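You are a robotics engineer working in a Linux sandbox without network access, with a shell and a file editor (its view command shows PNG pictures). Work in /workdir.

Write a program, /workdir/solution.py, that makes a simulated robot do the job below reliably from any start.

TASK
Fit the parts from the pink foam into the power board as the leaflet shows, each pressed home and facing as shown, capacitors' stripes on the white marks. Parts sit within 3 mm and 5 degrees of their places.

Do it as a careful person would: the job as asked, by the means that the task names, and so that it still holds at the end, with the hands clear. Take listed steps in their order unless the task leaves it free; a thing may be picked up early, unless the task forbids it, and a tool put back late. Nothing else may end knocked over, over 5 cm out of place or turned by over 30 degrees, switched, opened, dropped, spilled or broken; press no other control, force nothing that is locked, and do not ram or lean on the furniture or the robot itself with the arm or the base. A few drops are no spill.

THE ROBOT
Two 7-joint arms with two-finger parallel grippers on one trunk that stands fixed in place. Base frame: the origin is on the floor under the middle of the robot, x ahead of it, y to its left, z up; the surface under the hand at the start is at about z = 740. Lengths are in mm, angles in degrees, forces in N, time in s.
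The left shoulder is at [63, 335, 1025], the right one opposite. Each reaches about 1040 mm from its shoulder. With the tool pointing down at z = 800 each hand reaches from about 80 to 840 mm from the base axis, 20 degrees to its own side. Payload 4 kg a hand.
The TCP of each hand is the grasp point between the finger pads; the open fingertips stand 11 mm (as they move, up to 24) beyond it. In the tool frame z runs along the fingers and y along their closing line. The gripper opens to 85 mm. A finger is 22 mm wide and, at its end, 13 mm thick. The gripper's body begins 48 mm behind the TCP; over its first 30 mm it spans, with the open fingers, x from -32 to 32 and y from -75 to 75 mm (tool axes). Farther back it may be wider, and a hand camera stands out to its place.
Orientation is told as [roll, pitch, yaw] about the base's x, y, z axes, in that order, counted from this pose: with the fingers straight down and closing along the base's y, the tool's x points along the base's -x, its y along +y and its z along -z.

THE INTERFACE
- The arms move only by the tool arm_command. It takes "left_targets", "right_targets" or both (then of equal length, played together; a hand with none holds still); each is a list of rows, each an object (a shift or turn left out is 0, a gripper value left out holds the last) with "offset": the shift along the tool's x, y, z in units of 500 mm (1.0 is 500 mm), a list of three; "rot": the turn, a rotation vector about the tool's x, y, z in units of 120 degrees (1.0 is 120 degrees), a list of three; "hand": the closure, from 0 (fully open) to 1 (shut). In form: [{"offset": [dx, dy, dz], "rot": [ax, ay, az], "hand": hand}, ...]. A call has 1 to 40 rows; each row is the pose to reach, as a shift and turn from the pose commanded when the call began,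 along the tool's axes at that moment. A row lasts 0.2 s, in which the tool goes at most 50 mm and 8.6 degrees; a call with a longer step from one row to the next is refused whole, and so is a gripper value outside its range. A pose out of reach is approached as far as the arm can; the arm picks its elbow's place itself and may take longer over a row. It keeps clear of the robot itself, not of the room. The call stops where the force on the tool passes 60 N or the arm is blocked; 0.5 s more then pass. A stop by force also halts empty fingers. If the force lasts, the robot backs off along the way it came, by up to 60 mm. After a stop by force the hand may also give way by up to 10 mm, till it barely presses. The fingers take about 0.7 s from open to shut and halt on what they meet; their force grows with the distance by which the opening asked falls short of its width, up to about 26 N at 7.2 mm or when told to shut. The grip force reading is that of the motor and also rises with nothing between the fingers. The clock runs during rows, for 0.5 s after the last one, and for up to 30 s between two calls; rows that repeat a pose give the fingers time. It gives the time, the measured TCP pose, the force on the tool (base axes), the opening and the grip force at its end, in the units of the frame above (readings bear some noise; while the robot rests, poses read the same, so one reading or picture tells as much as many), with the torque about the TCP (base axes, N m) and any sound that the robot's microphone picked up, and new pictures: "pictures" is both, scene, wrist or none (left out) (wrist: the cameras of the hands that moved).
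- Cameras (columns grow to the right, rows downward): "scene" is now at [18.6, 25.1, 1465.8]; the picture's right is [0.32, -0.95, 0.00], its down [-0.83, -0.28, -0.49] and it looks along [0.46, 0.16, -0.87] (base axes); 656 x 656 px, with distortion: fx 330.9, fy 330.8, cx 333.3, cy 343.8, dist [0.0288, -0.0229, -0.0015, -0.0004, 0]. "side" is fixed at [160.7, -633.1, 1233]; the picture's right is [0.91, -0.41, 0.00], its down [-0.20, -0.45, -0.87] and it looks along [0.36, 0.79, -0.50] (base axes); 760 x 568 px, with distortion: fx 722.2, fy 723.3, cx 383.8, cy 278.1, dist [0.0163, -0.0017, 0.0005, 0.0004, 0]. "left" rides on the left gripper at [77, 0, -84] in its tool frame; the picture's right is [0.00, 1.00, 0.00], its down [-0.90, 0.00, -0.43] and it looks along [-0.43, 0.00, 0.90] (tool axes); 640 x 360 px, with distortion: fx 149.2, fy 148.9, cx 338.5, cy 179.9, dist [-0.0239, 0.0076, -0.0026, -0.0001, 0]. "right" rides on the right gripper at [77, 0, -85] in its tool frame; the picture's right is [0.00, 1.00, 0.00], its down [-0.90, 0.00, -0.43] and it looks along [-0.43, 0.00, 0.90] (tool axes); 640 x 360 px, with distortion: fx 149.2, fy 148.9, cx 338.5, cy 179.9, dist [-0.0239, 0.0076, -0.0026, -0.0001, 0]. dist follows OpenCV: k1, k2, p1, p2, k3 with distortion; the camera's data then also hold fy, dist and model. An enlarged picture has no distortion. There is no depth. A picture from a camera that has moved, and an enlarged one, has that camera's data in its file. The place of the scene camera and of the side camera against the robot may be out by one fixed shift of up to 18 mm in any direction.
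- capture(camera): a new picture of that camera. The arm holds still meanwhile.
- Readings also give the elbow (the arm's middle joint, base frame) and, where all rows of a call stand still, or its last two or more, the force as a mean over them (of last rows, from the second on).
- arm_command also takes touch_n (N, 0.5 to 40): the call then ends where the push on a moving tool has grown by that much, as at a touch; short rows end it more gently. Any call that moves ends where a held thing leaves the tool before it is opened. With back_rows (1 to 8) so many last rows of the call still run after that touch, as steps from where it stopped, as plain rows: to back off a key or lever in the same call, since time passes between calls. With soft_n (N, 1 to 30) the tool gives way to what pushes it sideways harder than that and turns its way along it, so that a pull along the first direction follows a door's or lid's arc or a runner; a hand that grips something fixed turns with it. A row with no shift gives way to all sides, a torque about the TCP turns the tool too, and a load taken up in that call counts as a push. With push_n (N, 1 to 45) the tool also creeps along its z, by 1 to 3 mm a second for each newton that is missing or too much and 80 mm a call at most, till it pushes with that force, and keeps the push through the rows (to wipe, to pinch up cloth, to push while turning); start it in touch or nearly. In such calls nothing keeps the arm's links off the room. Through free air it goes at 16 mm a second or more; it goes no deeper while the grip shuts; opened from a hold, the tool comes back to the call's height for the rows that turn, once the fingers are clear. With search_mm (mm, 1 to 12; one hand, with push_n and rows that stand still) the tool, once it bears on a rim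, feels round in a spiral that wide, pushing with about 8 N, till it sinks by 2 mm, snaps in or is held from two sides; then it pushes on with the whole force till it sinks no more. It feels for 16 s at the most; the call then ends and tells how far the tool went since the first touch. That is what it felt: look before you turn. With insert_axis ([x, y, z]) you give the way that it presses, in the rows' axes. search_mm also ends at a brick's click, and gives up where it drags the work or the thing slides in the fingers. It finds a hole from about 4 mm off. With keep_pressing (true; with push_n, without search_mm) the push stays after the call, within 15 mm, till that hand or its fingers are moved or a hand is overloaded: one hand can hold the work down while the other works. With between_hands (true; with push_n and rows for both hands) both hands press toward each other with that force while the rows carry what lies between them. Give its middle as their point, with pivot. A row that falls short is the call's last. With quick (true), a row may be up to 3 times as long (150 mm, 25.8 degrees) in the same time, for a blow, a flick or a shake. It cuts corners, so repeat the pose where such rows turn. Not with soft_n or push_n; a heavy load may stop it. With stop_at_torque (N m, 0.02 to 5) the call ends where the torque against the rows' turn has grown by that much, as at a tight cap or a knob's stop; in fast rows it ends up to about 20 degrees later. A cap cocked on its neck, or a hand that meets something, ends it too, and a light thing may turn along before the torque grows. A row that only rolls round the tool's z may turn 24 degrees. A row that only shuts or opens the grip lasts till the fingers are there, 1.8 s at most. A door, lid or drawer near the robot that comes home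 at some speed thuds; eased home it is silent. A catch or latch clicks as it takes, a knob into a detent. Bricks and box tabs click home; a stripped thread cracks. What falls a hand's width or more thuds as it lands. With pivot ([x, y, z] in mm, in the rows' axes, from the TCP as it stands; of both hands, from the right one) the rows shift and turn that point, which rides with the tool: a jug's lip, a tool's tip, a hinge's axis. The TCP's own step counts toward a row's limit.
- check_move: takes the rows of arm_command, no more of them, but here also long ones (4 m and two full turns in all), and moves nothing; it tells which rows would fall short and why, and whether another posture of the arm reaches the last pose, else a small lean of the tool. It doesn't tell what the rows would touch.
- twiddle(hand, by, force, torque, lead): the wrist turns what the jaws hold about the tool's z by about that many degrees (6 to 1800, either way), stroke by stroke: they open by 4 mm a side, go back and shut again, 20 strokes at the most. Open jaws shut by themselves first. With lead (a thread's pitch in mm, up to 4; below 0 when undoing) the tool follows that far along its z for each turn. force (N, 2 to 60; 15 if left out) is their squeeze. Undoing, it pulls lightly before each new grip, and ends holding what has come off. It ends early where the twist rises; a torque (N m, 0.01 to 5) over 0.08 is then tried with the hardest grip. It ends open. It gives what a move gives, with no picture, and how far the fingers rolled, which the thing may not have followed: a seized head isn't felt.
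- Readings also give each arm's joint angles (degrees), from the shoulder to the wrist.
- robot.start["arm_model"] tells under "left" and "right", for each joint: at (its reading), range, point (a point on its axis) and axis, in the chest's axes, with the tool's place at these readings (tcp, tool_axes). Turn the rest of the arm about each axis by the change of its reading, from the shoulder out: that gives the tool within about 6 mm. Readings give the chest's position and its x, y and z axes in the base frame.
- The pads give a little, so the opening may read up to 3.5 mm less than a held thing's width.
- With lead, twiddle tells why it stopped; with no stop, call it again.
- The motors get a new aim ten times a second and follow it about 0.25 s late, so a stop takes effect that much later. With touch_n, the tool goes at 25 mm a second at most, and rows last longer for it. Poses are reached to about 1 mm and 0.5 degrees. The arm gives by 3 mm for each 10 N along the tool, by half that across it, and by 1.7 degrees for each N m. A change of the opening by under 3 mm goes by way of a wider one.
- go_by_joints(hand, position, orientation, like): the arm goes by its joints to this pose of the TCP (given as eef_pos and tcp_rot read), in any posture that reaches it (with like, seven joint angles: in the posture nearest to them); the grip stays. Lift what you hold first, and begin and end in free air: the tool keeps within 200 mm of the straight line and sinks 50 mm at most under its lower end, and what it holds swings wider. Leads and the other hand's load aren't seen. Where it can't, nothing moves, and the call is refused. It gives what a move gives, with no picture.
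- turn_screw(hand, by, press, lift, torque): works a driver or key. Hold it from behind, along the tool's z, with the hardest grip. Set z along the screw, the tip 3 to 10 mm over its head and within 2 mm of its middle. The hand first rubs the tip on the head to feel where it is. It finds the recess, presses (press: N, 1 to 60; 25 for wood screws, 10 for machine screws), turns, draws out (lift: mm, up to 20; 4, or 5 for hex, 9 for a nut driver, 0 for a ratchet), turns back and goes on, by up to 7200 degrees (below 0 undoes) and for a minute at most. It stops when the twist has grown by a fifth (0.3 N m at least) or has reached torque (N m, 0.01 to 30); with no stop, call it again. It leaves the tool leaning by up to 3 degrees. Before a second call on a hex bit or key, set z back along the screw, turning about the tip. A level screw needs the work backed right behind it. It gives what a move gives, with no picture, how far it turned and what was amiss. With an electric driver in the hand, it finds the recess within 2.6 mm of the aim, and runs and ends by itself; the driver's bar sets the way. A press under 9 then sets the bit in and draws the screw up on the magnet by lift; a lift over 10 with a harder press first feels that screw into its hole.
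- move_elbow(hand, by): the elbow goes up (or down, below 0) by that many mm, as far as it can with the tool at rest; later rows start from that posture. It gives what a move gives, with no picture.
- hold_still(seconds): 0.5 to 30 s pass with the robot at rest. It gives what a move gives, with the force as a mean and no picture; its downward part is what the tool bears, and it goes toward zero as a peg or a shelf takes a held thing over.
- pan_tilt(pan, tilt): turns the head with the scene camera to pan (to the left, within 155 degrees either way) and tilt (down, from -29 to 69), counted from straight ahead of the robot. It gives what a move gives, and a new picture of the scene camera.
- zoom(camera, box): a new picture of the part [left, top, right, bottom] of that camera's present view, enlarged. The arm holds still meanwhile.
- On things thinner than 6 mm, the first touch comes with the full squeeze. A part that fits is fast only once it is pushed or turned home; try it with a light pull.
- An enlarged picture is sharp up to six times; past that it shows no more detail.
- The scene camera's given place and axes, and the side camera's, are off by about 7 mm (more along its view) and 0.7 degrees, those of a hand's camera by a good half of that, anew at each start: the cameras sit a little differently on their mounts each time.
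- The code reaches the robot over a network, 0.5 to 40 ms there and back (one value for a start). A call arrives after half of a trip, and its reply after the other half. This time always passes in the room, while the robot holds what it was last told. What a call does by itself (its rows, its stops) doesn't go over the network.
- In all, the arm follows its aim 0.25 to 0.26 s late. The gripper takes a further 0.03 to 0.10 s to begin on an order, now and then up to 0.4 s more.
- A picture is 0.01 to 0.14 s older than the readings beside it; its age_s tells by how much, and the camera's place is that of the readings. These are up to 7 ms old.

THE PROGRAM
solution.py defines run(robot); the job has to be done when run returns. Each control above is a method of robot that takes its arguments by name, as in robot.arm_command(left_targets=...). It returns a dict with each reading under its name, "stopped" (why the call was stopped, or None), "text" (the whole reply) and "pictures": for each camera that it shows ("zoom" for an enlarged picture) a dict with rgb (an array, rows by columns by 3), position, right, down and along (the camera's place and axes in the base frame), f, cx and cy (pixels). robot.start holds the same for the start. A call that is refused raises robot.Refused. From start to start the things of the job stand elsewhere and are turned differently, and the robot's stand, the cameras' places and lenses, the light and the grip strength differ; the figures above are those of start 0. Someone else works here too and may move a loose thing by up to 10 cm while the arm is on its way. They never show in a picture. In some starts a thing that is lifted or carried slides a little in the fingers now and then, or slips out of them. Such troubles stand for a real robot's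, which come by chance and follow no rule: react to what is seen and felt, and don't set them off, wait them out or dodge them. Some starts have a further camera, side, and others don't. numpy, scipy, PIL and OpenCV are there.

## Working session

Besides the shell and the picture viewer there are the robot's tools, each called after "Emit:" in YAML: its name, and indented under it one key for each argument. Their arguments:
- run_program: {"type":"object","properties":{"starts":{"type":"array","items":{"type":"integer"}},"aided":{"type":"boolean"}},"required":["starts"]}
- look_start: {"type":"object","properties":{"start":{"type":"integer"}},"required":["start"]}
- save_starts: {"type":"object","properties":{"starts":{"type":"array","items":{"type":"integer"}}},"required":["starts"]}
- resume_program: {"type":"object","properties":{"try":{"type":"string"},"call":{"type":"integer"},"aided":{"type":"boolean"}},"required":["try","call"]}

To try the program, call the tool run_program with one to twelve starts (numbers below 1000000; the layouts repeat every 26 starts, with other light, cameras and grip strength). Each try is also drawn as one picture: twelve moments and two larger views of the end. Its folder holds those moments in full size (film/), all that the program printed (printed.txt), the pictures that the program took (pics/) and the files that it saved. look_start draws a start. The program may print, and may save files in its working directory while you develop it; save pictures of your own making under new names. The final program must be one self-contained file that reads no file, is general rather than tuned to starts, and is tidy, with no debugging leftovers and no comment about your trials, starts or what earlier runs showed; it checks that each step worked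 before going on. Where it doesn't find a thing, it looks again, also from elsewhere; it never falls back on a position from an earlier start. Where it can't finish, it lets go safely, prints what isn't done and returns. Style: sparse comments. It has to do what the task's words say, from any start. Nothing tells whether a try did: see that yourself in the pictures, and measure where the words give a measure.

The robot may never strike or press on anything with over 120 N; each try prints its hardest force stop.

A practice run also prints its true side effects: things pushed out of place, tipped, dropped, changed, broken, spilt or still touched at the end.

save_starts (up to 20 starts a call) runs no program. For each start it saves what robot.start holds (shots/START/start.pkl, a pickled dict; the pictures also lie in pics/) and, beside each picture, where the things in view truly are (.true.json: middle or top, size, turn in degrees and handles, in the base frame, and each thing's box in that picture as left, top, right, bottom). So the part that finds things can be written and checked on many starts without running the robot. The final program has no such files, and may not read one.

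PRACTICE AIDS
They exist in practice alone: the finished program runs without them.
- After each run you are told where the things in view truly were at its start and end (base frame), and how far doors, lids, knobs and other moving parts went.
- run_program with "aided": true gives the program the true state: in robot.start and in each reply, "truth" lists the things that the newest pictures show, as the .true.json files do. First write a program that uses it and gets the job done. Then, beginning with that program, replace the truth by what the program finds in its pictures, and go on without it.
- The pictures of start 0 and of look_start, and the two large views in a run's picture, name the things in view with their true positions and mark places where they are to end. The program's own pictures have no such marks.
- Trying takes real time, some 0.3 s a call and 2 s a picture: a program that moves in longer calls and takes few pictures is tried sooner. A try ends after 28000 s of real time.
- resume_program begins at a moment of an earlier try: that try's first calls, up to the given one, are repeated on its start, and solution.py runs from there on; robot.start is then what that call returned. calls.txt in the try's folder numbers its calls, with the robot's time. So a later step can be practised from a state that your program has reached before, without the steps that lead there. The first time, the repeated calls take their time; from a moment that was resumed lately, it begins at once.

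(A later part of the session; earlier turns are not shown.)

```bash
cd /workdir; cat src/a_geom.py src/b_view.py
```

```text
"""Fits the parts of the power board in the leaflet's order.

Lying parts are picked from above by the right hand and handed to the left one, which takes them by
their top, sets their pins in the holes and presses them home. All poses come from the hand cameras,
by fitting small solid models to the pictures. Lengths are in mm, angles in degrees.
"""
import itertools
from functools import cached_property

import cv2
import numpy as np
from scipy import ndimage
from scipy.optimize import least_squares, linear_sum_assignment
from scipy.spatial import ConvexHull, cKDTree
from scipy.spatial.transform import Rotation

cv2.setNumThreads(1)

X, Y, Z = np.eye(3)
TOOL_DOWN = np.diag([-1.0, 1.0, -1.0])


class Trouble(Exception):
    """A step did not work."""


class Lost(Trouble):
    """A thing is not where it was thought to be."""


def unit(v):
    v = np.asarray(v, float)
    return v / np.maximum(np.linalg.norm(v, axis=-1, keepdims=True), 1e-9)


def turn(axis, degrees):
    x, y, z = axis
    k = np.array([[0, -z, y], [z, 0, -x], [-y, x, 0]])
    a = np.radians(degrees)
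    return np.eye(3) + np.sin(a) * k + (1 - np.cos(a)) * k @ k


def rotvec(R):
    return Rotation.from_matrix(R).as_rotvec(degrees=True)


def from_rotvec(w):
    return Rotation.from_rotvec(w, degrees=True).as_matrix()


def angle(a, b):
    return np.degrees(np.arccos(np.clip(unit(a) @ unit(b), -1, 1)))


def heading(v):
    return np.degrees(np.arctan2(v[1], v[0]))


def wrap(degrees):
    return (degrees + 180) % 360 - 180


def align(a, b):
    """The least rotation that takes direction a to b."""
    axis = np.cross(a, b)
    if np.linalg.norm(axis) < 1e-8:
        axis = np.cross(a, X if abs(unit(a)[0]) < 0.9 else Y)
    return turn(unit(axis), angle(a, b))


class Pose:
    def __init__(self, p=(0, 0, 0), R=np.eye(3)):
        self.p, self.R = np.array(p, float), np.array(R, float)

    def __matmul__(self, other):
        return Pose(self.p + self.R @ other.p, self.R @ other.R)

    def __call__(self, points):
        return np.asarray(points, float) @ self.R.T + self.p

    def inv(self):
        return Pose(-self.R.T @ self.p, self.R.T)

    def moved(self, d):
        return Pose(self.p + d, self.R)

    def along(self, d):
        return Pose(self.p + self.R @ np.asarray(d, float), self.R)

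    def turned(self, R, about):
        return Pose(about + R @ (self.p - about), R @ self.R)

    def gap(self, other):
        return np.linalg.norm(self.p - other.p), np.linalg.norm(rotvec(self.R.T @ other.R))


def upright(p, yaw, pitch=0.0):
    """A tool pose that points down, pitched about its closing line."""
    return Pose(p, turn(Z, yaw) @ turn(Y, pitch) @ TOOL_DOWN)


# ---------------------------------------------------------------- pictures

class Lens:
    """How a camera really sits on its mount, against what is told."""

    def __init__(self):
        self.fix, self.gain = Pose(), 1.0


class View:
    def __init__(self, picture, lens, covers=()):
        self.rgb, self.lens, self.covers = picture['rgb'], lens, list(covers)
        axes = Rotation.from_matrix(np.array([picture['right'], picture['down'], picture['along']]).T)
        self.told = Pose(picture['position'], axes.as_matrix())
        self.f, self.centre = picture['f'], np.array([picture['cx'], picture['cy']])
        self.size = np.array(self.rgb.shape[1::-1])

    @property
    def pose(self):
        return self.told @ self.lens.fix

    @cached_property
    def bins(self):
        return colour_bins(self.rgb).astype(np.uint16)

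    @property
    def matrix(self):
        f, back = self.f * self.lens.gain, self.pose.inv()
        return np.array([[f, 0, self.centre[0]], [0, f, self.centre[1]], [0, 0, 1]]) @ np.c_[back.R, back.p]

    def project(self, points):
        M = self.matrix
        q = np.asarray(points, float) @ M[:, :3].T + M[:, 3]
        return q[..., :2] / np.maximum(q[..., 2:], 1e-3)

    def shows(self, points, margin=0):
        uv = self.project(points)
        return ((uv >= margin) & (uv <= self.size - 1 - margin)).all(-1)

    def rays(self, uv):
        xy = (np.asarray(uv, float) - self.centre) / (self.f * self.lens.gain)
        return np.concatenate([xy, np.ones_like(xy[..., :1])], -1) @ self.pose.R.T

    def on_level(self, uv, z):
        rays, eye = self.rays(uv), self.pose.p
        return eye + rays * (z - eye[2]) / np.minimum(rays[..., 2:], -1e-3)

    def scale(self, point):
        """Pixels per mm at a point."""
        return self.f / max(self.pose.inv()(point)[2], 1)

    def silhouette(self, solids, margin=0):
        """The pixels that the solids take up."""
        mask = np.zeros(self.rgb.shape[:2], np.uint8)
        for solid in solids:
            ahead = solid.corners[self.pose.inv()(solid.corners)[:, 2] > 10]
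            if len(ahead) > 2:
                cv2.fillConvexPoly(mask, cv2.convexHull(self.project(ahead).astype(np.int32)), 1)
        return cv2.dilate(mask, np.ones((2 * margin + 1,) * 2)) > 0

    def flatten(self, image, grid, z):
        """An image of this view as it lies on a level, with 0 where nothing is seen."""
        to_grid = np.array([[grid.step, 0, grid.low[0]], [0, grid.step, grid.low[1]], [0, 0, z], [0, 0, 1]])
        H = self.matrix @ to_grid
        flat = cv2.warpPerspective(image, H, grid.shape[::-1], flags=cv2.INTER_LINEAR | cv2.WARP_INVERSE_MAP)
        flat[H[2, 0] * np.arange(grid.shape[1]) + H[2, 1] * np.arange(grid.shape[0])[:, None] + H[2, 2] <= 0] = 0
        return flat


def stitch(pictures):
    """One picture from several enlarged ones that a camera took from one place."""
    f = min(picture['f'] for picture in pictures)
    spans = np.array([(np.array([(0, 0), picture['rgb'].shape[1::-1]]) - (picture['cx'], picture['cy'])) * f / picture['f']
                      for picture in pictures])
    low, size = spans[:, 0].min(0), (spans[:, 1].max(0) - spans[:, 0].min(0)).astype(int)
    total = 0
    for picture, span in zip(pictures, spans):
        rows, columns = (np.minimum(np.arange(n), np.arange(n)[::-1]) + 1.0 for n in picture['rgb'].shape[:2])
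        weight = np.outer(rows, columns).astype(np.float32)[..., None]
        shift = np.c_[np.eye(2) * f / picture['f'], span[0] - low]
        total = total + cv2.warpAffine(np.dstack([picture['rgb'] * weight, weight]), shift, tuple(size.tolist()))
    rgb = np.rint(total[..., :3] / np.maximum(total[..., 3:], 1e-6)).astype(np.uint8)
    return dict(pictures[0], rgb=rgb, f=f, cx=-low[0], cy=-low[1])


class Grid:
    """Cells on the table: columns run along x, rows along y."""

    def __init__(self, centre, reach, step):
        self.low, self.step = np.asarray(centre[:2]) - reach, step
        self.shape = tuple(int(n) for n in (np.ones(2) * reach * 2 / step + 1)[::-1])

    def points(self, z=0.0):
        rows, columns = np.indices(self.shape)
        return np.dstack([self.at(rows, columns), np.broadcast_to(z, self.shape)])

    def at(self, rows, columns):
        return self.low + self.step * np.stack([columns, rows], -1)

    def cells(self, points):
        index = np.rint((np.asarray(points)[..., :2] - self.low) / self.step).astype(int)
        return np.clip(index[..., 1], 0, self.shape[0] - 1), np.clip(index[..., 0], 0, self.shape[1] - 1)


def hue_mask(rgb, low, high, saturation, value=40):
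    h, s, v = cv2.split(cv2.cvtColor(rgb, cv2.COLOR_RGB2HSV))
    return ((h.astype(int) * 2 - low) % 360 <= (high - low) % 360) & (s >= saturation) & (v >= value)


def pinkish(rgb):
    return hue_mask(rgb, 335, 14, 30, 110) & ~hue_mask(rgb, 335, 14, 150)


def orange(rgb):
    return hue_mask(rgb, 22, 44, 140, 70)


def printed_board(rgb):
    return orange(rgb) | (rgb.min(-1) > 0.7 * rgb.max(-1)) & (rgb[..., 0] > 110)


def find_dots(view, centre, ground):
    """Pixels of the small dark holes in a level face of the given colour."""
    grid = Grid(centre, 160, 0.4)
    red = view.flatten(view.rgb[..., 0].astype(np.float32), grid, centre[2])
    plain = view.flatten(ground(view.rgb).astype(np.float32), grid, centre[2])
    blur = lambda image, mm: cv2.GaussianBlur(image, (0, 0), mm / grid.step)
    dark = 1 - blur(red, 0.8) / (blur(red, 2.5) + 1)
    ring = np.hypot(*np.mgrid[-10:11, -10:11]) * grid.step
    ring = ((ring > 2.8) & (ring < 4)).astype(np.float32)
    ringed = cv2.filter2D(plain, -1, ring / ring.sum()) > 0.6
    rows, columns = np.nonzero((dark == cv2.dilate(dark, np.ones((7, 7)))) & (dark > 0.2) & ringed)
    found = []
    for r, c in zip(rows, columns):
        patch = dark[r - 1:r + 2, c - 1:c + 2]
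        if patch.shape != (3, 3):
            continue
        slope = np.array([patch[1, 2] - patch[1, 0], patch[2, 1] - patch[0, 1]]) / 2
        cross = (patch[2, 2] + patch[0, 0] - patch[0, 2] - patch[2, 0]) / 4
        bend = np.array([[patch[1] @ [1, -2, 1], cross], [cross, patch[:, 1] @ [1, -2, 1]]])
        if np.linalg.det(bend) > 0.19 * np.trace(bend) ** 2:
            found.append([*(grid.at(r, c) - np.linalg.solve(bend, slope) * grid.step), centre[2]])
    found = np.reshape(found, (-1, 3))
    return view.project(found[view.shows(found, 8)])


def best_shift(moving, fixed, reach, tolerance):
    """The shift that lays most of the moving points on fixed ones, and how many."""
    shifts = (fixed[None] - moving[:, None]).reshape(-1, 2)
    shifts = shifts[np.linalg.norm(shifts, axis=1) < reach]
    if not len(shifts):
        return np.zeros(2), 0
    near = np.linalg.norm(shifts[None] - shifts[:, None], axis=2) / tolerance
    best = np.clip(1 - near ** 2, 0, 1).sum(1).argmax()
    return shifts[near[best] < 1].mean(0), int((near[best] < 1).sum())


def calibrate(views, centre, ground):
    """Finds the mount of a camera from the holes of one face, seen from all sides. Gives the face's height."""
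    lens, dots = views[0].lens, [find_dots(view, centre, ground) for view in views]

    def spots(x):
        lens.fix, lens.gain = Pose(x[:3], from_rotvec(x[3:6])), 1 + x[6] / 100
        return [view.on_level(uv, centre[2] + x[7])[:, :2] for view, uv in zip(views, dots)]

    def misses(x, groups):
        points = np.vstack(spots(x))
        counts = np.bincount(groups)
        means = np.c_[np.bincount(groups, points[:, 0]), np.bincount(groups, points[:, 1])] / counts[:, None]
        return (points - means[groups])[counts[groups] > 1].ravel()

    x, usual = np.zeros(8), np.array([4, 4, 4, 0.5, 0.5, 0.5, 0.2, 15])
    for reach, tolerance in ((20, 2.4), (5, 1.5), (1, 0.8)):
        known, groups = np.zeros((0, 2)), []
        for points in spots(x):
            for point in points + best_shift(points, known, reach, tolerance)[0]:
                gaps = np.linalg.norm(known - point, axis=1)
                if len(gaps) and gaps.min() < tolerance:
                    groups.append(gaps.argmin())
                else:
                    groups.append(len(known))
                    known = np.vstack([known, point])
        groups = np.array(groups, int)
        if len(groups) - len(known) < 30:
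            spots(np.zeros(8))
            raise Trouble('too few holes were seen to calibrate a camera')
        x = least_squares(lambda x: np.r_[misses(x, groups), 0.15 * x / usual], x, loss='cauchy',
                          f_scale=tolerance / 4).x
    spots(x)
    return centre[2] + x[7]
```

```bash
cd /workdir; cat src/b_z_models.py src/c_fit.py
```

```text
# ---------------------------------------------------------------- models

PIN = 6.0

# Each paint: its colour in full light, its darkest shade, and how much it takes on the tints around it.
PAINTS = {
    'white': ((235, 230, 220), 0.45, 0.07), 'beige': ((240, 222, 160), 0.4, 0.06),
    'yellow': ((235, 195, 35), 0.45, 0.05), 'red': ((205, 50, 42), 0.4, 0.06),
    'cyan': ((40, 150, 190), 0.45, 0.05), 'blue': ((40, 65, 175), 0.4, 0.06),
    'green': ((45, 140, 70), 0.28, 0.07), 'black': ((52, 50, 48), 0.25, 0.05),
    'copper': ((175, 70, 18), 0.25, 0.08), 'brown': ((88, 54, 43), 0.4, 0.05),
    'metal': ((215, 210, 205), 0.35, 0.05),
}


class Solid:
    """A convex body of one paint."""

    def __init__(self, corners, paint=None, planes=None):
        self.corners, self.paint = np.asarray(corners, float), paint
        self.planes = np.unique(ConvexHull(corners).equations.round(5), axis=0) if planes is None else planes

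    def placed(self, pose):
        normals = self.planes[:, :3] @ pose.R.T
        return Solid(pose(self.corners), self.paint, np.c_[normals, self.planes[:, 3] - normals @ pose.p])

    def distance(self, points):
        """At most the distance of the points from the body; below 0 inside."""
        return (points @ self.planes[:, :3].T + self.planes[:, 3]).max(-1)


def block(xs, ys, zs, paint=None, bevel=0.0):
    spans = np.array([(-s / 2, s / 2) if np.isscalar(s) else s for s in (xs, ys, zs)], float)
    signs = np.array(list(itertools.product((-1, 1), repeat=3)))
    halves = np.abs(spans[:, 1] - spans[:, 0]) / 2 - bevel * (1 - np.eye(3))
    return Solid(spans.mean(1) + (signs[:, None] * halves).reshape(-1, 3), paint)


def lathe(profile, paint, pose=Pose(), angles=np.arange(0, 360, 15)):
    a = np.radians(angles)
    return Solid(pose(np.vstack([np.c_[r * np.cos(a), r * np.sin(a), 0 * a + z] for r, z in profile])), paint)


def plain_box(width, depth, height, paint, bevel):
    return [block(width, depth, (0, height), paint, bevel)]


def printed_box(width, depth, height, paint, ink):
    lines = [block(width * share, (y - depth / 20, y + depth / 20), (height - 0.5, height + 0.1), ink)
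             for share, y in ((0.7, -0.22 * depth), (0.42, 0), (0.7, 0.22 * depth))]
    return plain_box(width, depth, height, paint, 0.9) + lines


def socket(width, paint):
    walls = [block(width, (s * 4.2, s * 5), (2, 13), paint) for s in (-1, 1)]
    ends = [block((s * (width / 2 - 0.8), s * width / 2), 10, (2, 13), paint) for s in (-1, 1)]
    return [block(width, 10, (0, 2), paint)] + walls + ends


def can(width, height, paint):
    r = width / 2
    stripe = [(r + 0.1, 0.12 * height), (r + 0.1, height - 0.8), (r - 0.7, height + 0.1), (0.78 * r, height + 0.1)]
    return [lathe([(r - 0.6, 0), (r, 0.8), (r, height - 0.9), (r - 0.8, height)], paint),
            lathe([(0.76 * r, height - 1), (0.76 * r, height + 0.15)], 'metal'),
            lathe(stripe, 'white', angles=np.linspace(151, 209, 5))]


def choke():
    coil = lathe([(8.6, -9.5), (8.6, 9.5)], 'copper', Pose((0, 0, 12.6), turn(Y, 90)), np.arange(0, 360, 20))
    ends = [block((s * 9, s * 13), 18, (3, 23.5), 'black') for s in (-1, 1)]
    return ends + [block(26, 18, (0, 4.3), 'black'), block(26, 6.8, (21, 25), 'black'),
                   block(1.4, 17.8, (3, 21.7), 'black'), coil]


def transformer(width, depth, height, paint):
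    return [block(0.645 * width, 0.91 * depth, (2, height), paint, 1.6 + width / 36),
            block(0.74 * width, depth, (0, 3.6 + width / 36), 'black'),
            block(width - 0.4, 0.5 * depth, (0, 0.885 * height), 'black', 0.7),
            block(width, 0.26 * depth, (0.13 * height, 0.885 * height + 0.3), paint),
            block(0.44 * width, (-0.38 * depth, -0.165 * depth), (height - 1, height + 0.15), 'white')]


def heat_sink():
    fins = [block((x - 0.55, x + 0.55), (1, 9.3), (0, 33), 'metal') for x in np.linspace(-19.3, 19.3, 7)]
    screw = lathe([(2.3, 5.5), (2.3, 7.2)], 'metal', Pose((0, 0, 17.6), turn(X, 90)), np.arange(0, 360, 45))
    return [block(39.7, (-1, 1.6), (0, 33), 'metal'), block(15, (-6, -1), (2, 22.5), 'black'), screw] + fins


def skin(solids, step):
    """Points spread over the outside of some solids."""
    points = []
    for solid in solids:
        low, high = solid.corners.min(0), solid.corners.max(0)
        ticks = [np.linspace(a, b, int((b - a) / step) + 2) for a, b in zip(low, high)]
        lattice = np.stack(np.meshgrid(*ticks), -1).reshape(-1, 3)
        out = lattice @ solid.planes[:, :3].T + solid.planes[:, 3]
        lattice -= out.max(1, keepdims=True) * solid.planes[out.argmax(1), :3]
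        points.append(lattice[(np.abs(out.max(1)) < 0.5 * step) & (solid.distance(lattice) < 0.3)])
    points = np.vstack(points)
    return points[np.min([solid.distance(points) for solid in solids], 0) > -0.2]


class Kind:
    """A sort of part. Its frame is that of the board, with the origin under its body when it is home."""

    def __init__(self, name, body, pins, faces=False, rolls=False):
        self.name, self.faces, self.rolls = name, faces, rolls
        self.pins = np.array([(-pins / 2, 0), (pins / 2, 0)] if np.isscalar(pins) else pins, float)
        legs = [lathe([(0.15, -PIN), (0.65, 1.3 - PIN), (0.65, 0.5)], 'metal', Pose((*pin, 0)), np.arange(0, 360, 60))
                for pin in self.pins]
        self.solids = body + legs
        corners = np.vstack([solid.corners for solid in body])
        self.low, self.high = corners.min(0), corners.max(0)
        self.height = round(self.high[2])
        self.hull = Solid(np.vstack([solid.corners for solid in self.solids]))
        self.middle = (self.low + self.high) / 2
        self.radius = np.linalg.norm(self.hull.corners - self.middle, axis=1).max()
        self.paints = list(dict.fromkeys(solid.paint for solid in self.solids))
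        self.skin = skin(self.solids, 1.4)
        self.stencils = None


KINDS = {
    'AC': Kind('mains connector', socket(14, 'white'), 8),
    'DC': Kind('output connector', socket(22, 'beige'), 16),
    'C4': Kind('film capacitor', printed_box(24, 9, 17, 'red', 'white'), 20),
    'CX': Kind('mains capacitor', printed_box(22, 11, 18, 'yellow', 'black'), 15),
    'BD': Kind('rectifier', printed_box(26, 6, 20, 'black', 'white'), 18),
    'RY': Kind('relay', printed_box(20, 15, 20, 'cyan', 'white'), 12),
    'C2': Kind('green capacitor', can(16, 25, 'green'), 7.5, faces=True, rolls=True),
    'C3': Kind('blue capacitor', can(13, 21, 'blue'), 5, faces=True, rolls=True),
    'LF': Kind('line choke', choke(), 18),
    'T1': Kind('main transformer', transformer(44, 48, 32, 'yellow'), [(-12, -20), (12, -20), (0, 20)], faces=True),
    'T2': Kind('standby transformer', transformer(23, 22, 20, 'green'), 13, faces=True),
    'HS': Kind('heat sink', heat_sink(), 30, faces=True),
    'C1': Kind('bulk capacitor', can(29.7, 40, 'brown'), 10, faces=True, rolls=True),
}

# The places on the board, in the order of the leaflet's steps.
STEPS = [
    [('AC', -103, -62), ('DC', 104, 20)],
    [('C4', -50, -20), ('CX', -64, -62), ('CX', -98, 20)],
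    [('BD', -50, 62), ('RY', -18, -62)],
    [('C3', 68, -62), ('C3', 102, -62), ('C2', 66, -20), ('C2', 102, -20), ('C2', 66, 20)],
    [('LF', -98, -20), ('LF', -98, 62)],
    [('T2', 28, -62), ('T1', 12, 0)],
    [('HS', 5, 62), ('HS', 75, 62)],
    [('C1', -48, 20)],
]


def fingertip(opening):
    """How far the fingers reach beyond the TCP."""
    return np.sqrt(57.5 ** 2 - (opening / 2 - 5.5) ** 2) - 33


def hand_boxes(opening, width=None):
    """The spans in x, y and z of the pieces of a hand, while it closes from the opening to the width."""
    width = opening if width is None else width
    inner, outer, tip = width / 2, opening / 2, fingertip(width)
    finger = [(11, inner, outer + 7.5, tip - 38, tip), (8, outer + 7, outer + 13.5, tip - 40, tip - 5),
              (14, inner + 2, outer + 18, tip - 50, tip - 36), (20, 0, outer + 35, -80, tip - 45)]
    boxes = [((-x, x), sorted((s * a, s * b)), (back, front)) for x, a, b, back, front in finger for s in (-1, 1)]
    boxes += [((-38, 38), (-42, 42), (-140, -48)), ((30, 98), (-14, 14), (-130, -72)),
              ((-58, -30), (-25, 25), (-120, -75)), ((-45, 82), (-48, 48), (-170, -138)),
              ((-50, 50), (-50, 50), (-330, -170))]
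    return np.array(boxes, float)


def hand_solids(opening):
    return [block(*box) for box in hand_boxes(opening)[:9]]


def hand_points(opening, boxes=np.s_[:], step=9):
    points = []
    for box in hand_boxes(opening)[boxes]:
        ticks = [np.linspace(a, b, int((b - a) / (step if box[2, 1] > -100 else 3 * step)) + 2) for a, b in box]
        lattice = np.stack(np.meshgrid(*ticks), -1).reshape(-1, 3)
        points.append(lattice[(lattice[..., None] == box).any((1, 2))])
    return np.vstack(points)


# ---------------------------------------------------------------- fitting models to pictures

RANDOM = np.random.default_rng(0)
BOUNCES = np.log([(1, 1, 1), (1, 1, 1), (0.88, 1.02, 1.1), (1.28, 0.86, 0.87), (1.2, 1.0, 0.7)])


def colour_bins(rgb):
    coarse = (np.sqrt(np.clip(rgb, 0, 255) + 20.0) * 2.9 - 12.9).astype(np.int32)
    return (coarse[..., 0] * 36 + coarse[..., 1]) * 36 + coarse[..., 2]


def density(rgb):
    counts = np.bincount(colour_bins(rgb).ravel(), minlength=36 ** 3).astype(np.float32)
    return ndimage.gaussian_filter(counts.reshape(36, 36, 36), 0.55, truncate=2).ravel() / max(counts.sum(), 1)


def paint_density(colour, darkest, tint, n=60000):
    shade = np.exp(RANDOM.uniform(np.log(darkest), np.log(1.35), (n, 1)))
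    shade[::6] = darkest * RANDOM.uniform(0.45, 1, shade[::6].shape)
    bounce = BOUNCES[RANDOM.integers(0, len(BOUNCES), n)] * RANDOM.random((n, 1))
    tints = np.exp((RANDOM.normal(0, tint, (n, 3)) + bounce) * np.clip(1.6 - shade, 0.5, 1.2))
    sheen = RANDOM.exponential(0.04 * max(colour), (n, 1)) * shade ** 2
    return density(shade * tints * colour + sheen + RANDOM.normal(0, 3, (n, 3)))


DENSITY = {name: paint_density(*paint) for name, paint in PAINTS.items()}


def surroundings(pixels):
    """The density of colours that are no part: those given, also in shadow, and a little of any."""
    pixels = pixels[::max(len(pixels) // 4000, 1)]
    return density(np.vstack([pixels, pixels, pixels * 0.8, pixels * 0.6])) + 3e-5


def likeness(bins, paints, background):
    """From -1 to 1: how much more the pixels look like one of the paints than like the background."""
    own, other = np.max([DENSITY[paint] for paint in paints], 0)[bins], background[bins]
    return (own - other) / (own + other)


def blur(image, pixels):
    return cv2.GaussianBlur(image, (0, 0), max(pixels, 0.3))


class Window:
    """A small square picture from the eye, centred on a target, with step mm to a pixel there."""

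    def __init__(self, eye, target, reach, step):
        along = unit(target - eye)
        right = unit(np.cross(along, (0.3, 0.2, 1) if abs(along[2]) < 0.8 else (1, 0.3, 0.2)))
        self.eye, self.step, self.half = eye, step, int(reach / step)
        self.size, self.range = 2 * self.half + 1, np.linalg.norm(target - eye)
        f = self.range / step
        K = np.array([[f, 0, self.half], [0, f, self.half], [0, 0, 1]]) @ [right, np.cross(along, right), along]
        self.matrix, self.to_ray = np.c_[K, -K @ eye], np.linalg.inv(K)

    def draw(self, solids):
        """For each pixel the inverse depth, the index of the solid in front (else -1) and its normal."""
        n = self.size
        near, owner, normal = np.zeros((n, n), np.float32), np.full((n, n), -1), np.zeros((n, n, 3), np.float32)
        for index, solid in enumerate(solids):
            q = solid.corners @ self.matrix[:, :3].T + self.matrix[:, 3]
            low, high = np.zeros(2, int), np.full(2, n)
            if q[:, 2].min() > 1:
                uv = q[:, :2] / q[:, 2:]
                low, high = np.clip(uv.min(0), 0, n).astype(int), np.clip(uv.max(0) + 1, 0, n).astype(int)
            above = solid.planes[:, :3] @ self.eye + solid.planes[:, 3] + 1e-7
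            front = above > 0
            if (low >= high).any() or not front.any():
                continue
            a, b, c = (-(solid.planes[:, :3] @ self.to_ray).T / above).astype(np.float32)[..., None, None]
            u, v = (np.arange(low[k], high[k], dtype=np.float32) for k in (0, 1))
            s = a * u + (b * v[:, None] + c)
            enter, cut = s[front], np.s_[low[1]:high[1], low[0]:high[0]]
            first = enter.min(0)
            hit = (first > s[~front].max(0)) & (first > near[cut])
            near[cut][hit], owner[cut][hit] = first[hit], index
            normal[cut][hit] = solid.planes[front, :3][enter[:, hit].argmin(0)]
        return near, owner, normal


def stencil(kind, eye, band, count, covers=(), step=None):
    """Probes of a part seen from the eye (in its frame): place, channel, and weight above or below 0.

    Channel 0 tells edges, 1 any paint of the part, and the others one paint each.
    """
    window = Window(eye, kind.middle, 1.08 * kind.radius + 2.5 * band, step or max(band / 2.5, kind.radius / 45))
    near, owner, normal = window.draw(kind.solids)
    paint = np.array([kind.paints.index(solid.paint) for solid in kind.solids] + [-1])[owner]
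    edges = np.zeros(near.shape, np.float32)
    for a, b in ((np.s_[1:], np.s_[:-1]), (np.s_[:, 1:], np.s_[:, :-1])):
        jump = np.abs(near[a] - near[b]) * window.range ** 2 > 1.5 + 3 * window.step
        edge = (paint[a] != paint[b]) | jump | (paint[a] >= 0) & ((normal[a] * normal[b]).sum(-1) < 0.8)
        edges[a] += edge
        edges[b] += edge
    wide = band / window.step
    inside = (owner >= 0).astype(np.float32)
    layers = [blur(np.minimum(edges, 1), 0.4 * wide), inside]
    layers += [(paint == k).astype(np.float32) for k in range(len(kind.paints))]
    weights = np.array([layer - share * blur(layer, wide) for layer, share in zip(layers, [1] + [0.9] * 9)])
    weights[0] *= 0.5 * np.abs(weights[1:]).sum() / np.abs(weights[0]).sum()
    spread = (blur(near, wide) + 1e-9 / window.range) / (blur(inside, wide) + 1e-9)
    near = np.where(owner >= 0, near, spread)
    total = np.abs(weights).sum()
    if covers:
        front, cover, _ = window.draw(covers)
        clutter = np.array([solid.paint != 'ground' for solid in covers] + [False])[cover]
        hidden = ((front > near) | clutter & (owner < 0)).astype(np.uint8)
        weights *= cv2.dilate(hidden, np.ones((2 * int(wide / 2) + 3,) * 2)) == 0
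    sums = np.cumsum(np.abs(weights), dtype=float)
    picks = np.searchsorted(sums, (np.arange(count) + RANDOM.random(count)) * sums[-1] / count)
    channel, v, u = np.unravel_index(np.minimum(picks, len(sums) - 1), weights.shape)
    points = eye + np.c_[u, v, np.ones(count)] @ window.to_ray.T / near[v, u, None]
    weight = np.sign(weights[channel, v, u]) * sums[-1] / total / count
    return np.c_[points, np.ones(count)].T.astype(np.float32), channel.astype(np.float32), weight.astype(np.float32)


class Sight:
    """What one view shows around a point, in the channels of a kind's stencils."""

    def __init__(self, view, kind, centre, slack=6, others=()):
        self.view, self.kind = view, kind
        scale = view.scale(centre)
        reach = 1.25 * kind.radius + slack + 6
        self.window = window = Window(view.pose.p, centre, reach, max(0.9 / scale, reach / 85))
        H, size = view.matrix[:, :3] @ window.to_ray, (window.size,) * 2
        warp = lambda image, **border: cv2.warpPerspective(
            image, H, size, flags=cv2.INTER_LINEAR | cv2.WARP_INVERSE_MAP, **border)
        self.rgb = warp(blur(view.rgb, 0.4 * window.step * scale), borderMode=cv2.BORDER_REPLICATE)
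        seen = warp(np.ones(view.rgb.shape[:2], np.float32)) > 0.99
        self.covers = view.covers + list(others)
        far = np.hypot(*(np.indices(size) - window.half)) * window.step > kind.radius + slack / 2
        bins, around = colour_bins(self.rgb), far & seen
        for paint in kind.paints:
            alike = around & (DENSITY[paint][bins] > 2e-4)
            if alike.sum() < 0.25 * around.sum():
                around &= ~alike
        background = surroundings(self.rgb[around])
        log = blur(np.log(self.rgb + np.float32(25)), 0.7)
        slope = np.sqrt((cv2.Sobel(log, -1, 1, 0) ** 2 + cv2.Sobel(log, -1, 0, 1) ** 2).mean(-1))
        maps = [2 * slope / (slope + 0.25) - 1, likeness(bins, kind.paints, background)]
        maps += [likeness(bins, [paint], background) for paint in kind.paints]
        seen[[0, -1]] = seen[:, [0, -1]] = False
        self.maps, self.seen = np.array(maps, np.float32), seen

    def soften(self, mm):
        self.stack = np.vstack([blur(layer, mm / self.window.step) * self.seen for layer in self.maps])

    def score(self, frames, points, channel, weight):
        """How well the probes agree with the picture, for each of the 4 x 4 frames."""
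        q = (self.window.matrix @ frames).astype(np.float32) @ points
        v = np.clip(q[:, 1] / q[:, 2], 0, self.window.size - 1) + channel * self.window.size
        return (cv2.remap(self.stack, q[:, 0] / q[:, 2], v, cv2.INTER_LINEAR) * weight).sum(-1)


def frames_of(kind, turns, middles):
    frames = np.tile(np.eye(4), (len(middles), 1, 1))
    frames[:, :3, :3], frames[:, :3, 3] = turns, middles - turns @ kind.middle
    return frames


def sphere(n):
    z, a = 1 - (2 * np.arange(n) + 1) / n, np.arange(n) * np.pi * (3 - 5 ** 0.5)
    return np.c_[np.sqrt(1 - z * z) * np.cos(a), np.sqrt(1 - z * z) * np.sin(a), z]


DIRECTIONS = sphere(200)


def rough_score(kind, sights, turns, middles):
    band = 1 + kind.radius / 16
    if kind.stencils is None:
        made = [stencil(kind, kind.middle + 280 * d, band, 160, step=kind.radius / 26) for d in DIRECTIONS]
        kind.stencils = [np.array(part) for part in zip(*made)]
    frames, total = frames_of(kind, turns, middles), 0
    for sight in sights:
        pick = (((sight.window.eye - middles)[:, None] @ turns)[:, 0] @ DIRECTIONS.T).argmax(1)
        total += sight.score(frames, *(part[pick] for part in kind.stencils))
    return total / len(sights)


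def search(kind, sights, spot, floor, n=2400):
    """The best pose of a part near a spot, with no other guess. floor gives the height that bears it."""
    for sight in sights:
        sight.soften(0.6 + kind.radius / 50)
    rests = Rotation.from_rotvec([[0, 0, 0], [180, 0, 0], [0, 90, 0], [0, -90, 0]] + 2 * [[90, 0, 0], [-90, 0, 0]],
                                 degrees=True)[RANDOM.integers(0, 8, n)]
    spin = lambda: Rotation.from_rotvec(RANDOM.uniform(0, 2 * np.pi, (n, 1)) * Z)
    turns = (spin() * (rests * spin() if kind.rolls else rests)).as_matrix()
    odd = np.arange(n) % 3 == 0
    turns[odd] = Rotation.from_quat(RANDOM.normal(size=(odd.sum(), 4))).as_matrix()
    middles = spot + RANDOM.normal(0, 1 + kind.radius / 6, (n, 3))
    drop = -(turns[:, 2] @ (kind.hull.corners - kind.middle).T).min(1)
    levels = floor(middles + RANDOM.normal(0, 8, (n, 3)))
    sunk = (turns[:, 2, 2] > 0.9) * RANDOM.choice([0, PIN], n)
    middles[:, 2] = levels + drop - sunk + odd * RANDOM.uniform(0, 4, n)
    scores = rough_score(kind, sights, turns, middles)
    for keep, brood, size in ((90, 10, 1.0), (50, 14, 0.75), (24, 22, 0.55), (12, 30, 0.4), (5, 50, 0.25)):
        order, kept = np.argsort(-scores)[:600], []
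        while len(order) and len(kept) < keep:
            kept.append(order[0])
            alike = np.einsum('nij,ij->n', turns[order], turns[order[0]]) > 1 + 2 * np.cos(np.radians(18))
            order = order[~alike | (np.linalg.norm(middles[order] - middles[order[0]], axis=1) > 4)]
        parents = np.repeat(kept, brood)
        twist = Rotation.from_rotvec(RANDOM.normal(0, size, (len(parents), 3)) * [7, 7, 10], degrees=True)
        new = twist.as_matrix() @ turns[parents], middles[parents] + RANDOM.normal(0, size * (1 + kind.radius / 20), (len(parents), 3))
        scores = np.r_[scores[kept], rough_score(kind, sights, *new)]
        turns, middles = np.vstack([turns[kept], new[0]]), np.vstack([middles[kept], new[1]])
    frame = frames_of(kind, turns, middles)[scores.argmax()]
    return Pose(frame[:3, 3], frame[:3, :3]), scores.max()


SPREAD = (2, 2, 2, 6, 6, 8)


def refine(kind, sights, pose, spread=SPREAD, axes=np.eye(3), bands=(2.0, 1.2, 0.8), pull=0.002, least_shown=0.75):
    """Improves a pose by the cross-entropy method. spread is its doubt along and about the axes."""
    spread, start = np.array(spread, float), pose(kind.middle)
    mean, cover = np.zeros(6), np.eye(6)

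    def frames(x):
        twist = Rotation.from_rotvec((x[:, 3:] * spread[3:]) @ axes.T, degrees=True).as_matrix()
        return frames_of(kind, twist @ pose.R, start + (x[:, :3] * spread[:3]) @ axes.T)

    def pose_at(x):
        frame = frames(x[None])[0]
        return Pose(frame[:3, 3], frame[:3, :3])

    for band in bands:
        back, probes = pose_at(mean).inv(), []
        for sight in sights:
            wide = max(band, 1.6 * sight.window.step)
            sight.soften(0.3 * wide)
            covers = [solid.placed(back) for solid in sight.covers]
            probes.append(stencil(kind, back(sight.window.eye), wide, 1800 // (len(sights) + 1) + 200, covers))
        shown = max(sum(np.abs(weight).sum() for _, _, weight in probes), least_shown * len(sights))
        agree = lambda f: sum(sight.score(f, *probe) for sight, probe in zip(sights, probes)) / shown
        for _ in range(5):
            x = RANDOM.normal(size=(40, 6)) @ np.linalg.cholesky(cover).T
            x = mean + np.vstack([x, -x])
            best = x[np.argsort(pull * (x ** 2).sum(1) - agree(frames(x)))[:14]]
            cover = 0.45 * cover + 0.55 * (best - mean).T @ (best - mean) / len(best) + 1e-5 * np.eye(6)
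            mean = best.mean(0)
        cover = 1.5 * cover
    return pose_at(mean), float(agree(frames(mean[None]))[0])


def lookalikes(kind, pose, turns_over):
    """Poses in which the part fills nearly the same room."""
    spins = [turn(Z, a) for a in (range(0, 360, 45) if kind.rolls else (0, 180) if kind.faces else (0,))]
    if turns_over:
        size, swaps = kind.high - kind.low, []
        for R in Rotation.create_group('O').as_matrix():
            if np.abs(np.abs(R) @ size - size).max() < 0.25 * size.max() and \
                    not any(np.allclose(R, other @ turn(Z, 180)) or kind.rolls and np.allclose(R @ Z, other @ Z)
                            for other in swaps):
                swaps.append(R)
        spins = [swap @ spin for swap in swaps for spin in spins]
    return [pose @ Pose(kind.middle - R @ kind.middle, R) for R in spins]


def settle(kind, sights, pose, turns_over=True, **doubt):
    """The best of a pose and its lookalikes, its score, and by how much it beats the next one."""
    tries = [refine(kind, sights, other, bands=(2.0, 1.4), **doubt) for other in lookalikes(kind, pose, turns_over)]
    tries.sort(key=lambda result: -result[1])
    best = tries[0][0]
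    rivals = [score for other, score in tries if differ(kind, best, other) > 50]
    return (*refine(kind, sights, best, **dict(doubt, spread=0.4 * np.array(doubt.get('spread', SPREAD))), bands=(1.1, 0.8)),
            tries[0][1] - max(rivals, default=0))


def differ(kind, a, b):
    """The angle between two poses of a part, but for a half turn that changes nothing."""
    return min(a.gap(b)[1], 180 if kind.faces else a.gap(b @ Pose(R=turn(Z, 180)))[1])
```

```bash
cd /workdir; cat src/c_world.py
```

```text
# ---------------------------------------------------------------- the bench

TABLE, FOAM_RISE, BOARD_RISE, PLATE_RISE, TALLEST = 740, 13, 30, 8, 150
BOARD_SIZE, PLATE_SIZE = (250, 180), (274, 204)
LEAFLET_LEAN = 30
SLOTS = [(KINDS[key], np.array([x, y, 0.0])) for step in STEPS for key, x, y in step]


class Part:
    def __init__(self, kind, pose, score=1.0):
        self.kind, self.pose, self.score, self.failed = kind, pose, score, []

    @property
    def middle(self):
        return self.pose(self.kind.middle)

    @property
    def hull(self):
        return self.kind.hull.placed(self.pose)

    def overlaps(self, other):
        if np.linalg.norm(self.middle - other.middle) > self.kind.radius + other.kind.radius:
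            return False
        shares = [np.mean(a.hull.distance(b.pose(b.kind.skin[::7])) < -1) for a, b in ((self, other), (other, self))]
        return max(shares) > 0.12


def disc(radius):
    return cv2.getStructuringElement(cv2.MORPH_ELLIPSE, (2 * radius + 1,) * 2)


def find_face(views, ground, z):
    """Pose and size of the largest level face of a colour, or None."""
    grid = Grid((500, 0), 650, 2)
    votes, seen = (sum(view.flatten(mask(view.rgb).astype(np.float32), grid, z) for view in views)
                   for mask in (ground, lambda rgb: rgb[..., 0] >= 0))
    mask = cv2.morphologyEx((votes > 0.5 * seen + 1e-3).astype(np.uint8), cv2.MORPH_CLOSE, np.ones((3, 3)))
    outlines = cv2.findContours(cv2.morphologyEx(mask, cv2.MORPH_OPEN, np.ones((5, 5))), cv2.RETR_EXTERNAL,
                                cv2.CHAIN_APPROX_SIMPLE)[0]
    outline = max(outlines, key=cv2.contourArea, default=None)
    if outline is None or cv2.contourArea(outline) * grid.step ** 2 < 25000:
        return None
    (column, row), size, yaw = cv2.minAreaRect(outline)
    return Pose((*grid.at(row, column), z), turn(Z, yaw)), (np.array(size) + 1) * grid.step


def register(moving, fixed):
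    """The level pose that lays one set of points best on another."""
    a, b = (points[:, 0] + 1j * points[:, 1] for points in (moving, fixed))
    spin = np.vdot(a - a.mean(), b - b.mean())
    R = turn(Z, np.degrees(np.angle(spin)))
    return Pose(fixed.mean(0) - R @ moving.mean(0), R)


class Bench:
    """Where everything is."""

    def __init__(self):
        self.table, self.grid = TABLE, Grid((480, 0), (420, 720), 2)
        self.tall = np.zeros(self.grid.shape, np.float32)
        self.floor, self.bare = self.tall + TABLE, self.tall == 0
        self.foam = self.foam_size = self.board = None
        self.loose, self.fitted, self.phantoms = [], {}, []

    def set_board(self, board):
        self.board = board
        self.fixtures = [block(*self.foam_size + 6, (-FOAM_RISE, 0), 'ground').placed(self.foam),
                         block(*BOARD_SIZE, (-3, 0), 'ground').placed(board),
                         block(*PLATE_SIZE, (-BOARD_RISE, PLATE_RISE - BOARD_RISE), 'ground').placed(board)]
        self.faces = [block(*self.foam_size, (-0.1, 0)).placed(self.foam), self.fixtures[1]]
        self.floor = np.full(self.grid.shape, self.table, np.float32)
        for solid in self.fixtures[::-1]:
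            corners = ((solid.corners[:, :2] - self.grid.low) / self.grid.step * 16).astype(np.int32)
            cv2.fillConvexPoly(self.floor, cv2.convexHull(corners), solid.corners[:, 2].max(), shift=4)
        for index, part in self.fitted.items():
            part.pose = self.slot(index)

    @property
    def parts(self):
        return self.loose + list(self.fitted.values())

    def slot(self, index):
        return self.board.along(SLOTS[index][1])

    def empty_holes(self):
        return np.vstack([place + np.pad(kind.pins, ((0, 0), (0, 1)))
                          for index, (kind, place) in enumerate(SLOTS) if index not in self.fitted])

    def relief(self, without=None):
        """The height of everything but one part, for each cell."""
        heights = np.maximum(self.floor, self.table + self.tall)
        for part in self.parts:
            if part is not without:
                points = part.pose(part.kind.skin)
                np.maximum.at(heights, self.grid.cells(points), points[:, 2])
        return heights

    def skyline(self):
        """The height that a travelling hand keeps above."""
        return cv2.dilate(np.maximum(self.relief() + 8, self.table + 45), disc(5))

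    def headroom(self, points, heights):
        return (points[:, 2] - heights[self.grid.cells(points)]).min()

    def obstacles(self, part):
        """Points on all that is around a part."""
        heights, points = self.relief(part), self.grid.points()
        near = np.linalg.norm(points - part.middle * [1, 1, 0], axis=-1) < 130
        drops = heights - cv2.erode(heights, np.ones((3, 3)))
        walls = [points[near & (drops > 3)] + (heights - share * drops)[near & (drops > 3)][:, None] * Z
                 for share in (0.25, 0.5, 0.75)]
        return np.vstack([points[near] + heights[near][:, None] * Z] + walls)

    def free_spot(self, shoulders):
        """The place on the foam that has the most room and that both arms reach."""
        points = self.grid.points(self.foam.p[2])
        room = cv2.distanceTransform((self.relief() <= self.floor).astype(np.uint8), cv2.DIST_L2, 3) * self.grid.step
        edge = (self.foam_size / 2 - np.abs(self.foam.inv()(points)[..., :2])).min(-1)
        far = np.max([np.linalg.norm((points - shoulder)[..., :2], axis=-1) for shoulder in shoulders], 0)
        merit = np.minimum(room, 65) + np.minimum(edge, 55) - 0.3 * np.maximum(far, 600)
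        return points[np.unravel_index(np.where(edge > 30, merit, -1e6).argmax(), self.grid.shape)]

    def place_board(self, views, doubt):
        """Finds the board by the holes that are still empty. Its turn is known to within doubt."""
        empty = self.empty_holes()
        dots = np.vstack([view.on_level(find_dots(view, self.board.p, printed_board), self.board.p[2])
                          for view in views])
        distinct = dots[np.unique(np.rint(dots / 3), axis=0, return_index=True)[1]]
        tries = [(yaw, *best_shift(Pose(self.board.p, turn(Z, yaw))(empty)[:, :2], distinct[:, :2], 30, 2.5))
                 for yaw in heading(self.board.R[:, 0]) + np.arange(-doubt, doubt, 1.5)]
        yaw, shift, _ = max(tries, key=lambda result: result[2])
        pose = Pose(self.board.p + [*shift, 0], turn(Z, yaw))
        for tolerance in (2.5, 1.5, 1):
            gaps, nearest = cKDTree(pose(empty)).query(dots)
            good = gaps < tolerance
            if len(set(nearest[good])) < 0.6 * len(empty):
                raise Trouble('the holes of the board were not recognised')
            pose = register(empty[nearest[good]], dots[good])
        self.set_board(pose)

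    def sights(self, kind, views, spot, slack=6, without=None, most=4):
        views = sorted((view for view in views if view.shows(spot, 4)), key=lambda view: -view.scale(spot))
        near = [part.hull for part in self.parts if part is not without and np.linalg.norm(part.middle - spot) < 70]
        return [Sight(view, kind, spot, slack, near + self.fixtures[:2]) for view in views[:most]]

    def search(self, kind, sights, spot):
        return search(kind, sights, spot, lambda points: self.floor[self.grid.cells(points)])[0]

    def rests(self, part):
        """From 1 down: how well a part lies on the ground."""
        points = part.pose(part.kind.skin)
        gaps = points[:, 2] - self.floor[self.grid.cells(points)]
        sunk = -np.percentile(gaps[part.kind.skin[:, 2] > 0], 3)
        return 0.4 + 0.6 * np.exp(-(max(gaps.min() - 2, sunk - 2, 0) / 4) ** 2)


class Survey:
    """Finds the loose parts, and whatever else stands about, in views of the whole bench."""

    def __init__(self, bench, views):
        self.bench, self.views, self.grid = bench, views, bench.grid
        self.grounds = self.ground_pixels()
        self.background = surroundings(np.vstack([view.rgb[mask][::50] for view, mask in zip(views, self.grounds)]))

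    def ground_pixels(self):
        """For each view, the pixels that show the bare table, foam or board."""
        bench, angles = self.bench, np.linspace(0, 2 * np.pi, 200)
        ring = bench.foam(np.c_[np.cos(angles), np.sin(angles), -np.ones(200)] * [*bench.foam_size / 2 + 60, FOAM_RISE])
        samples = [view.rgb[tuple(view.project(ring[view.shows(ring)]).astype(int).T[::-1])] for view in self.views]
        usual, masks = np.log(np.median(np.vstack(samples), 0) + 8).astype(np.float32), []
        for view in self.views:
            red, green, blue = cv2.split(np.log(blur(view.rgb, 1) + np.float32(8)) - usual)
            table = (np.abs(red - green) < 0.13) & (np.abs(blue - green) < 0.13) & (green > -0.9)
            foam, board = (view.silhouette([face]) for face in bench.faces)
            ground = table | foam & pinkish(view.rgb) | board & orange(view.rgb)
            masks.append(ground & ~view.silhouette(view.covers, 12))
        return masks

    def carve(self, rises):
        """Bounds the height of unknown things: the way to any bit of ground that is seen is free."""
        known = self.bench.fixtures + [part.hull for part in self.bench.parts]
        masks = [cv2.erode((ground | view.silhouette(known, 5)).astype(np.uint8), disc(2))
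                 for view, ground in zip(self.views, self.grounds)]
        lowest = np.full(self.grid.shape, TALLEST, np.float32)
        for rise in rises[::-1]:
            for view, mask in zip(self.views, masks):
                lowest[view.flatten(mask, self.grid, self.bench.table + rise) > 0] = rise
        return lowest

    def map_obstacles(self):
        lowest = self.carve(range(0, TALLEST, 10))
        bare = cv2.morphologyEx((lowest == 0).astype(np.uint8), cv2.MORPH_OPEN, disc(3)) > 0
        ahead = np.indices(self.grid.shape)[1] - np.percentile(bare.argmax(1)[bare.any(1)], 30)
        tall = cv2.dilate(np.where((cv2.medianBlur(lowest, 5) > 30) & (ahead > 6), lowest, 0), disc(2))
        self.bench.tall, self.bench.bare = self.with_leaflet(tall), bare

    def with_leaflet(self, tall):
        """The leaflet leans back from the longest white line on the table behind the foam."""
        whites = [(view.rgb.min(-1) > np.maximum(0.72 * view.rgb.max(-1), 110)).astype(np.uint8) for view in self.views]
        white = sum(view.flatten(mask, self.grid, self.bench.table) for view, mask in zip(self.views, whites)) > 0
        cells = self.grid.points() - self.bench.foam.p
        white &= (cells[..., 0] > 0) & (cv2.dilate(tall, disc(4)) > 0)
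        edge, lines = cells[np.arange(len(white)), white.argmax(1)][white.any(1)], []
        for yaw in np.arange(-30, 30, 0.5):
            depths = edge @ turn(Z, yaw)[:, 0]
            near = np.abs(depths - depths[:, None]) < 3
            lines += [(row.sum(), yaw, row) for row in near[np.argsort(near.sum(1))[-1:]]]
        count, yaw, on_line = max(lines, key=lambda line: line[0], default=(0, 0, 0))
        if count * self.grid.step < 150:
            return tall
        foot, cells = edge[on_line] @ turn(Z, yaw), cells @ turn(Z, yaw)
        depth, span = cells[..., 0] - np.median(foot[:, 0]) + 3, np.percentile(foot[:, 1], [3, 97])
        ramp = np.clip(depth / np.tan(np.radians(LEAFLET_LEAN)), 0, 2 * TALLEST)
        return np.where((cells[..., 1] > span[0] - 15) & (cells[..., 1] < span[1] + 15) & (depth > -12), ramp, tall)

    def openness(self, lowest, kind):
        """For each cell, how likely a place it is for a part: ringed by ground, and with nothing over it."""
        reach = int(kind.radius / self.grid.step)
        ring = (disc(reach + 5) - np.pad(disc(reach), 5)).astype(np.float32)
        share = cv2.filter2D((lowest < 10).astype(np.float32), -1, ring / ring.sum())
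        off = self.grid.points() - self.bench.foam.p
        covered = (cv2.dilate(cv2.medianBlur(lowest, 3), disc(4)) == TALLEST) & ((off[..., 0] > 0) | (np.abs(off[..., 1]) > 260))
        on_board = cv2.dilate((self.bench.floor > self.bench.table + 20).astype(np.uint8), disc(6)) > 0
        return (0.3 + 0.7 * share) ** 2 * np.where(covered, 0.4, np.where(on_board, 0.6, 1))

    def unexplained(self, view):
        """The pixels that show no hand, no known part, no bare board and no dark rim of the foam or the board."""
        bench = self.bench
        rims = view.silhouette(bench.fixtures[::2], 2) & ~view.silhouette(bench.faces) & (view.rgb[..., 1] < 70)
        rims |= view.silhouette(bench.faces[1:], 3) & orange(view.rgb)
        return ~(rims | view.silhouette(view.covers + [part.hull for part in bench.parts], 3))

    def blots(self, kind, clear, openness):
        """The places where the views agree on a blot of a kind's colours and size, and their strengths."""
        grid, levels = Grid(self.bench.foam.p + 60 * Y, (330, 520), 3), self.bench.table + np.array([7, 16, 26, 38])
        table = [likeness(np.s_[:], paints, self.background).clip(0, 1) for paints in (kind.paints[:1], kind.paints)]
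        table, total = np.pad(np.array([*table, np.ones_like(table[0])], np.float32).T, ((0, 1), (0, 0))), 0
        for view, mask in zip(self.views, clear):
            image = cv2.resize(np.take(table, np.where(mask, view.bins, len(table) - 1)[::2, ::2], 0), view.size)
            total = total + np.array([view.flatten(image, grid, z) for z in levels])
        cells, wide, strengths = self.grid.cells(grid.points()), 0.3 * kind.radius / grid.step, []
        for share, z in zip(total[..., :2] / (total[..., 2:] + 0.3), levels):
            contrast = (blur(share, wide) - blur(share, 3 * wide)).clip(0)
            strengths.append(np.sqrt(contrast.prod(-1)) * openness[cells] * (z > self.bench.floor[cells] - 2))
        best, level = np.max(strengths, 0), np.argmax(strengths, 0)
        rows, columns = np.nonzero((best == cv2.dilate(best, disc(int(wide + 2)))) & (best > 0.02))
        order = np.argsort(-best[rows, columns])
        return zip(np.c_[grid.at(rows, columns), levels[level[rows, columns]]][order], best[rows, columns][order])

    def find_parts(self):
        """Fits models at the likeliest places, then at the places that these leave unexplained."""
        bench, tries, tried = self.bench, [], 2 * self.bench.phantoms
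        wanted = [kind for k, (kind, _) in enumerate(SLOTS) if k not in bench.fitted]
        for part in bench.loose:
            sights = bench.sights(part.kind, self.views, part.middle, without=part)
            if sights:
                pose, score = refine(part.kind, sights, part.pose, (1, 1, 1, 3, 3, 3), bands=(2.0, 1.4))
                tries += [part] if score > 0.15 else []
                part.score = score
        bench.loose = list(tries)
        for least in (0.15, 0.1, 0.1, 0.06, 0.03):
            lowest, clear = self.carve([3, 60, 90]), [self.unexplained(view) for view in self.views]
            for kind in dict.fromkeys(wanted):
                missing = wanted.count(kind) - sum(part.kind is kind for part in bench.loose)
                if not missing and (least < 0.1 or all(p.score > 0.3 for p in bench.loose if p.kind is kind)):
                    continue
                openness = self.openness(lowest, kind)
                spots = [spot for spot, strength in self.blots(kind, clear, openness)
                         if (missing or strength > 0.15) and
                         sum(other is kind and np.linalg.norm(spot - place) < 8 for other, place in tried) < 2]
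                for spot in spots[:missing + 1]:
                    tried.append((kind, spot))
                    sights = bench.sights(kind, self.views, spot, 10)
                    if sights:
                        part = Part(kind, *refine(kind, sights, bench.search(kind, sights, spot), bands=(2.0, 1.4)))
                        part.score *= openness[self.grid.cells(part.middle)] * bench.rests(part)
                        tries.append(part)
            bench.loose, left = [], list(wanted)
            for part in sorted(tries, key=lambda part: -part.score * part.kind.radius ** 0.5):
                if part.score > least and part.kind in left and not any(map(part.overlaps, bench.parts)):
                    left.remove(part.kind)
                    bench.loose.append(part)
```

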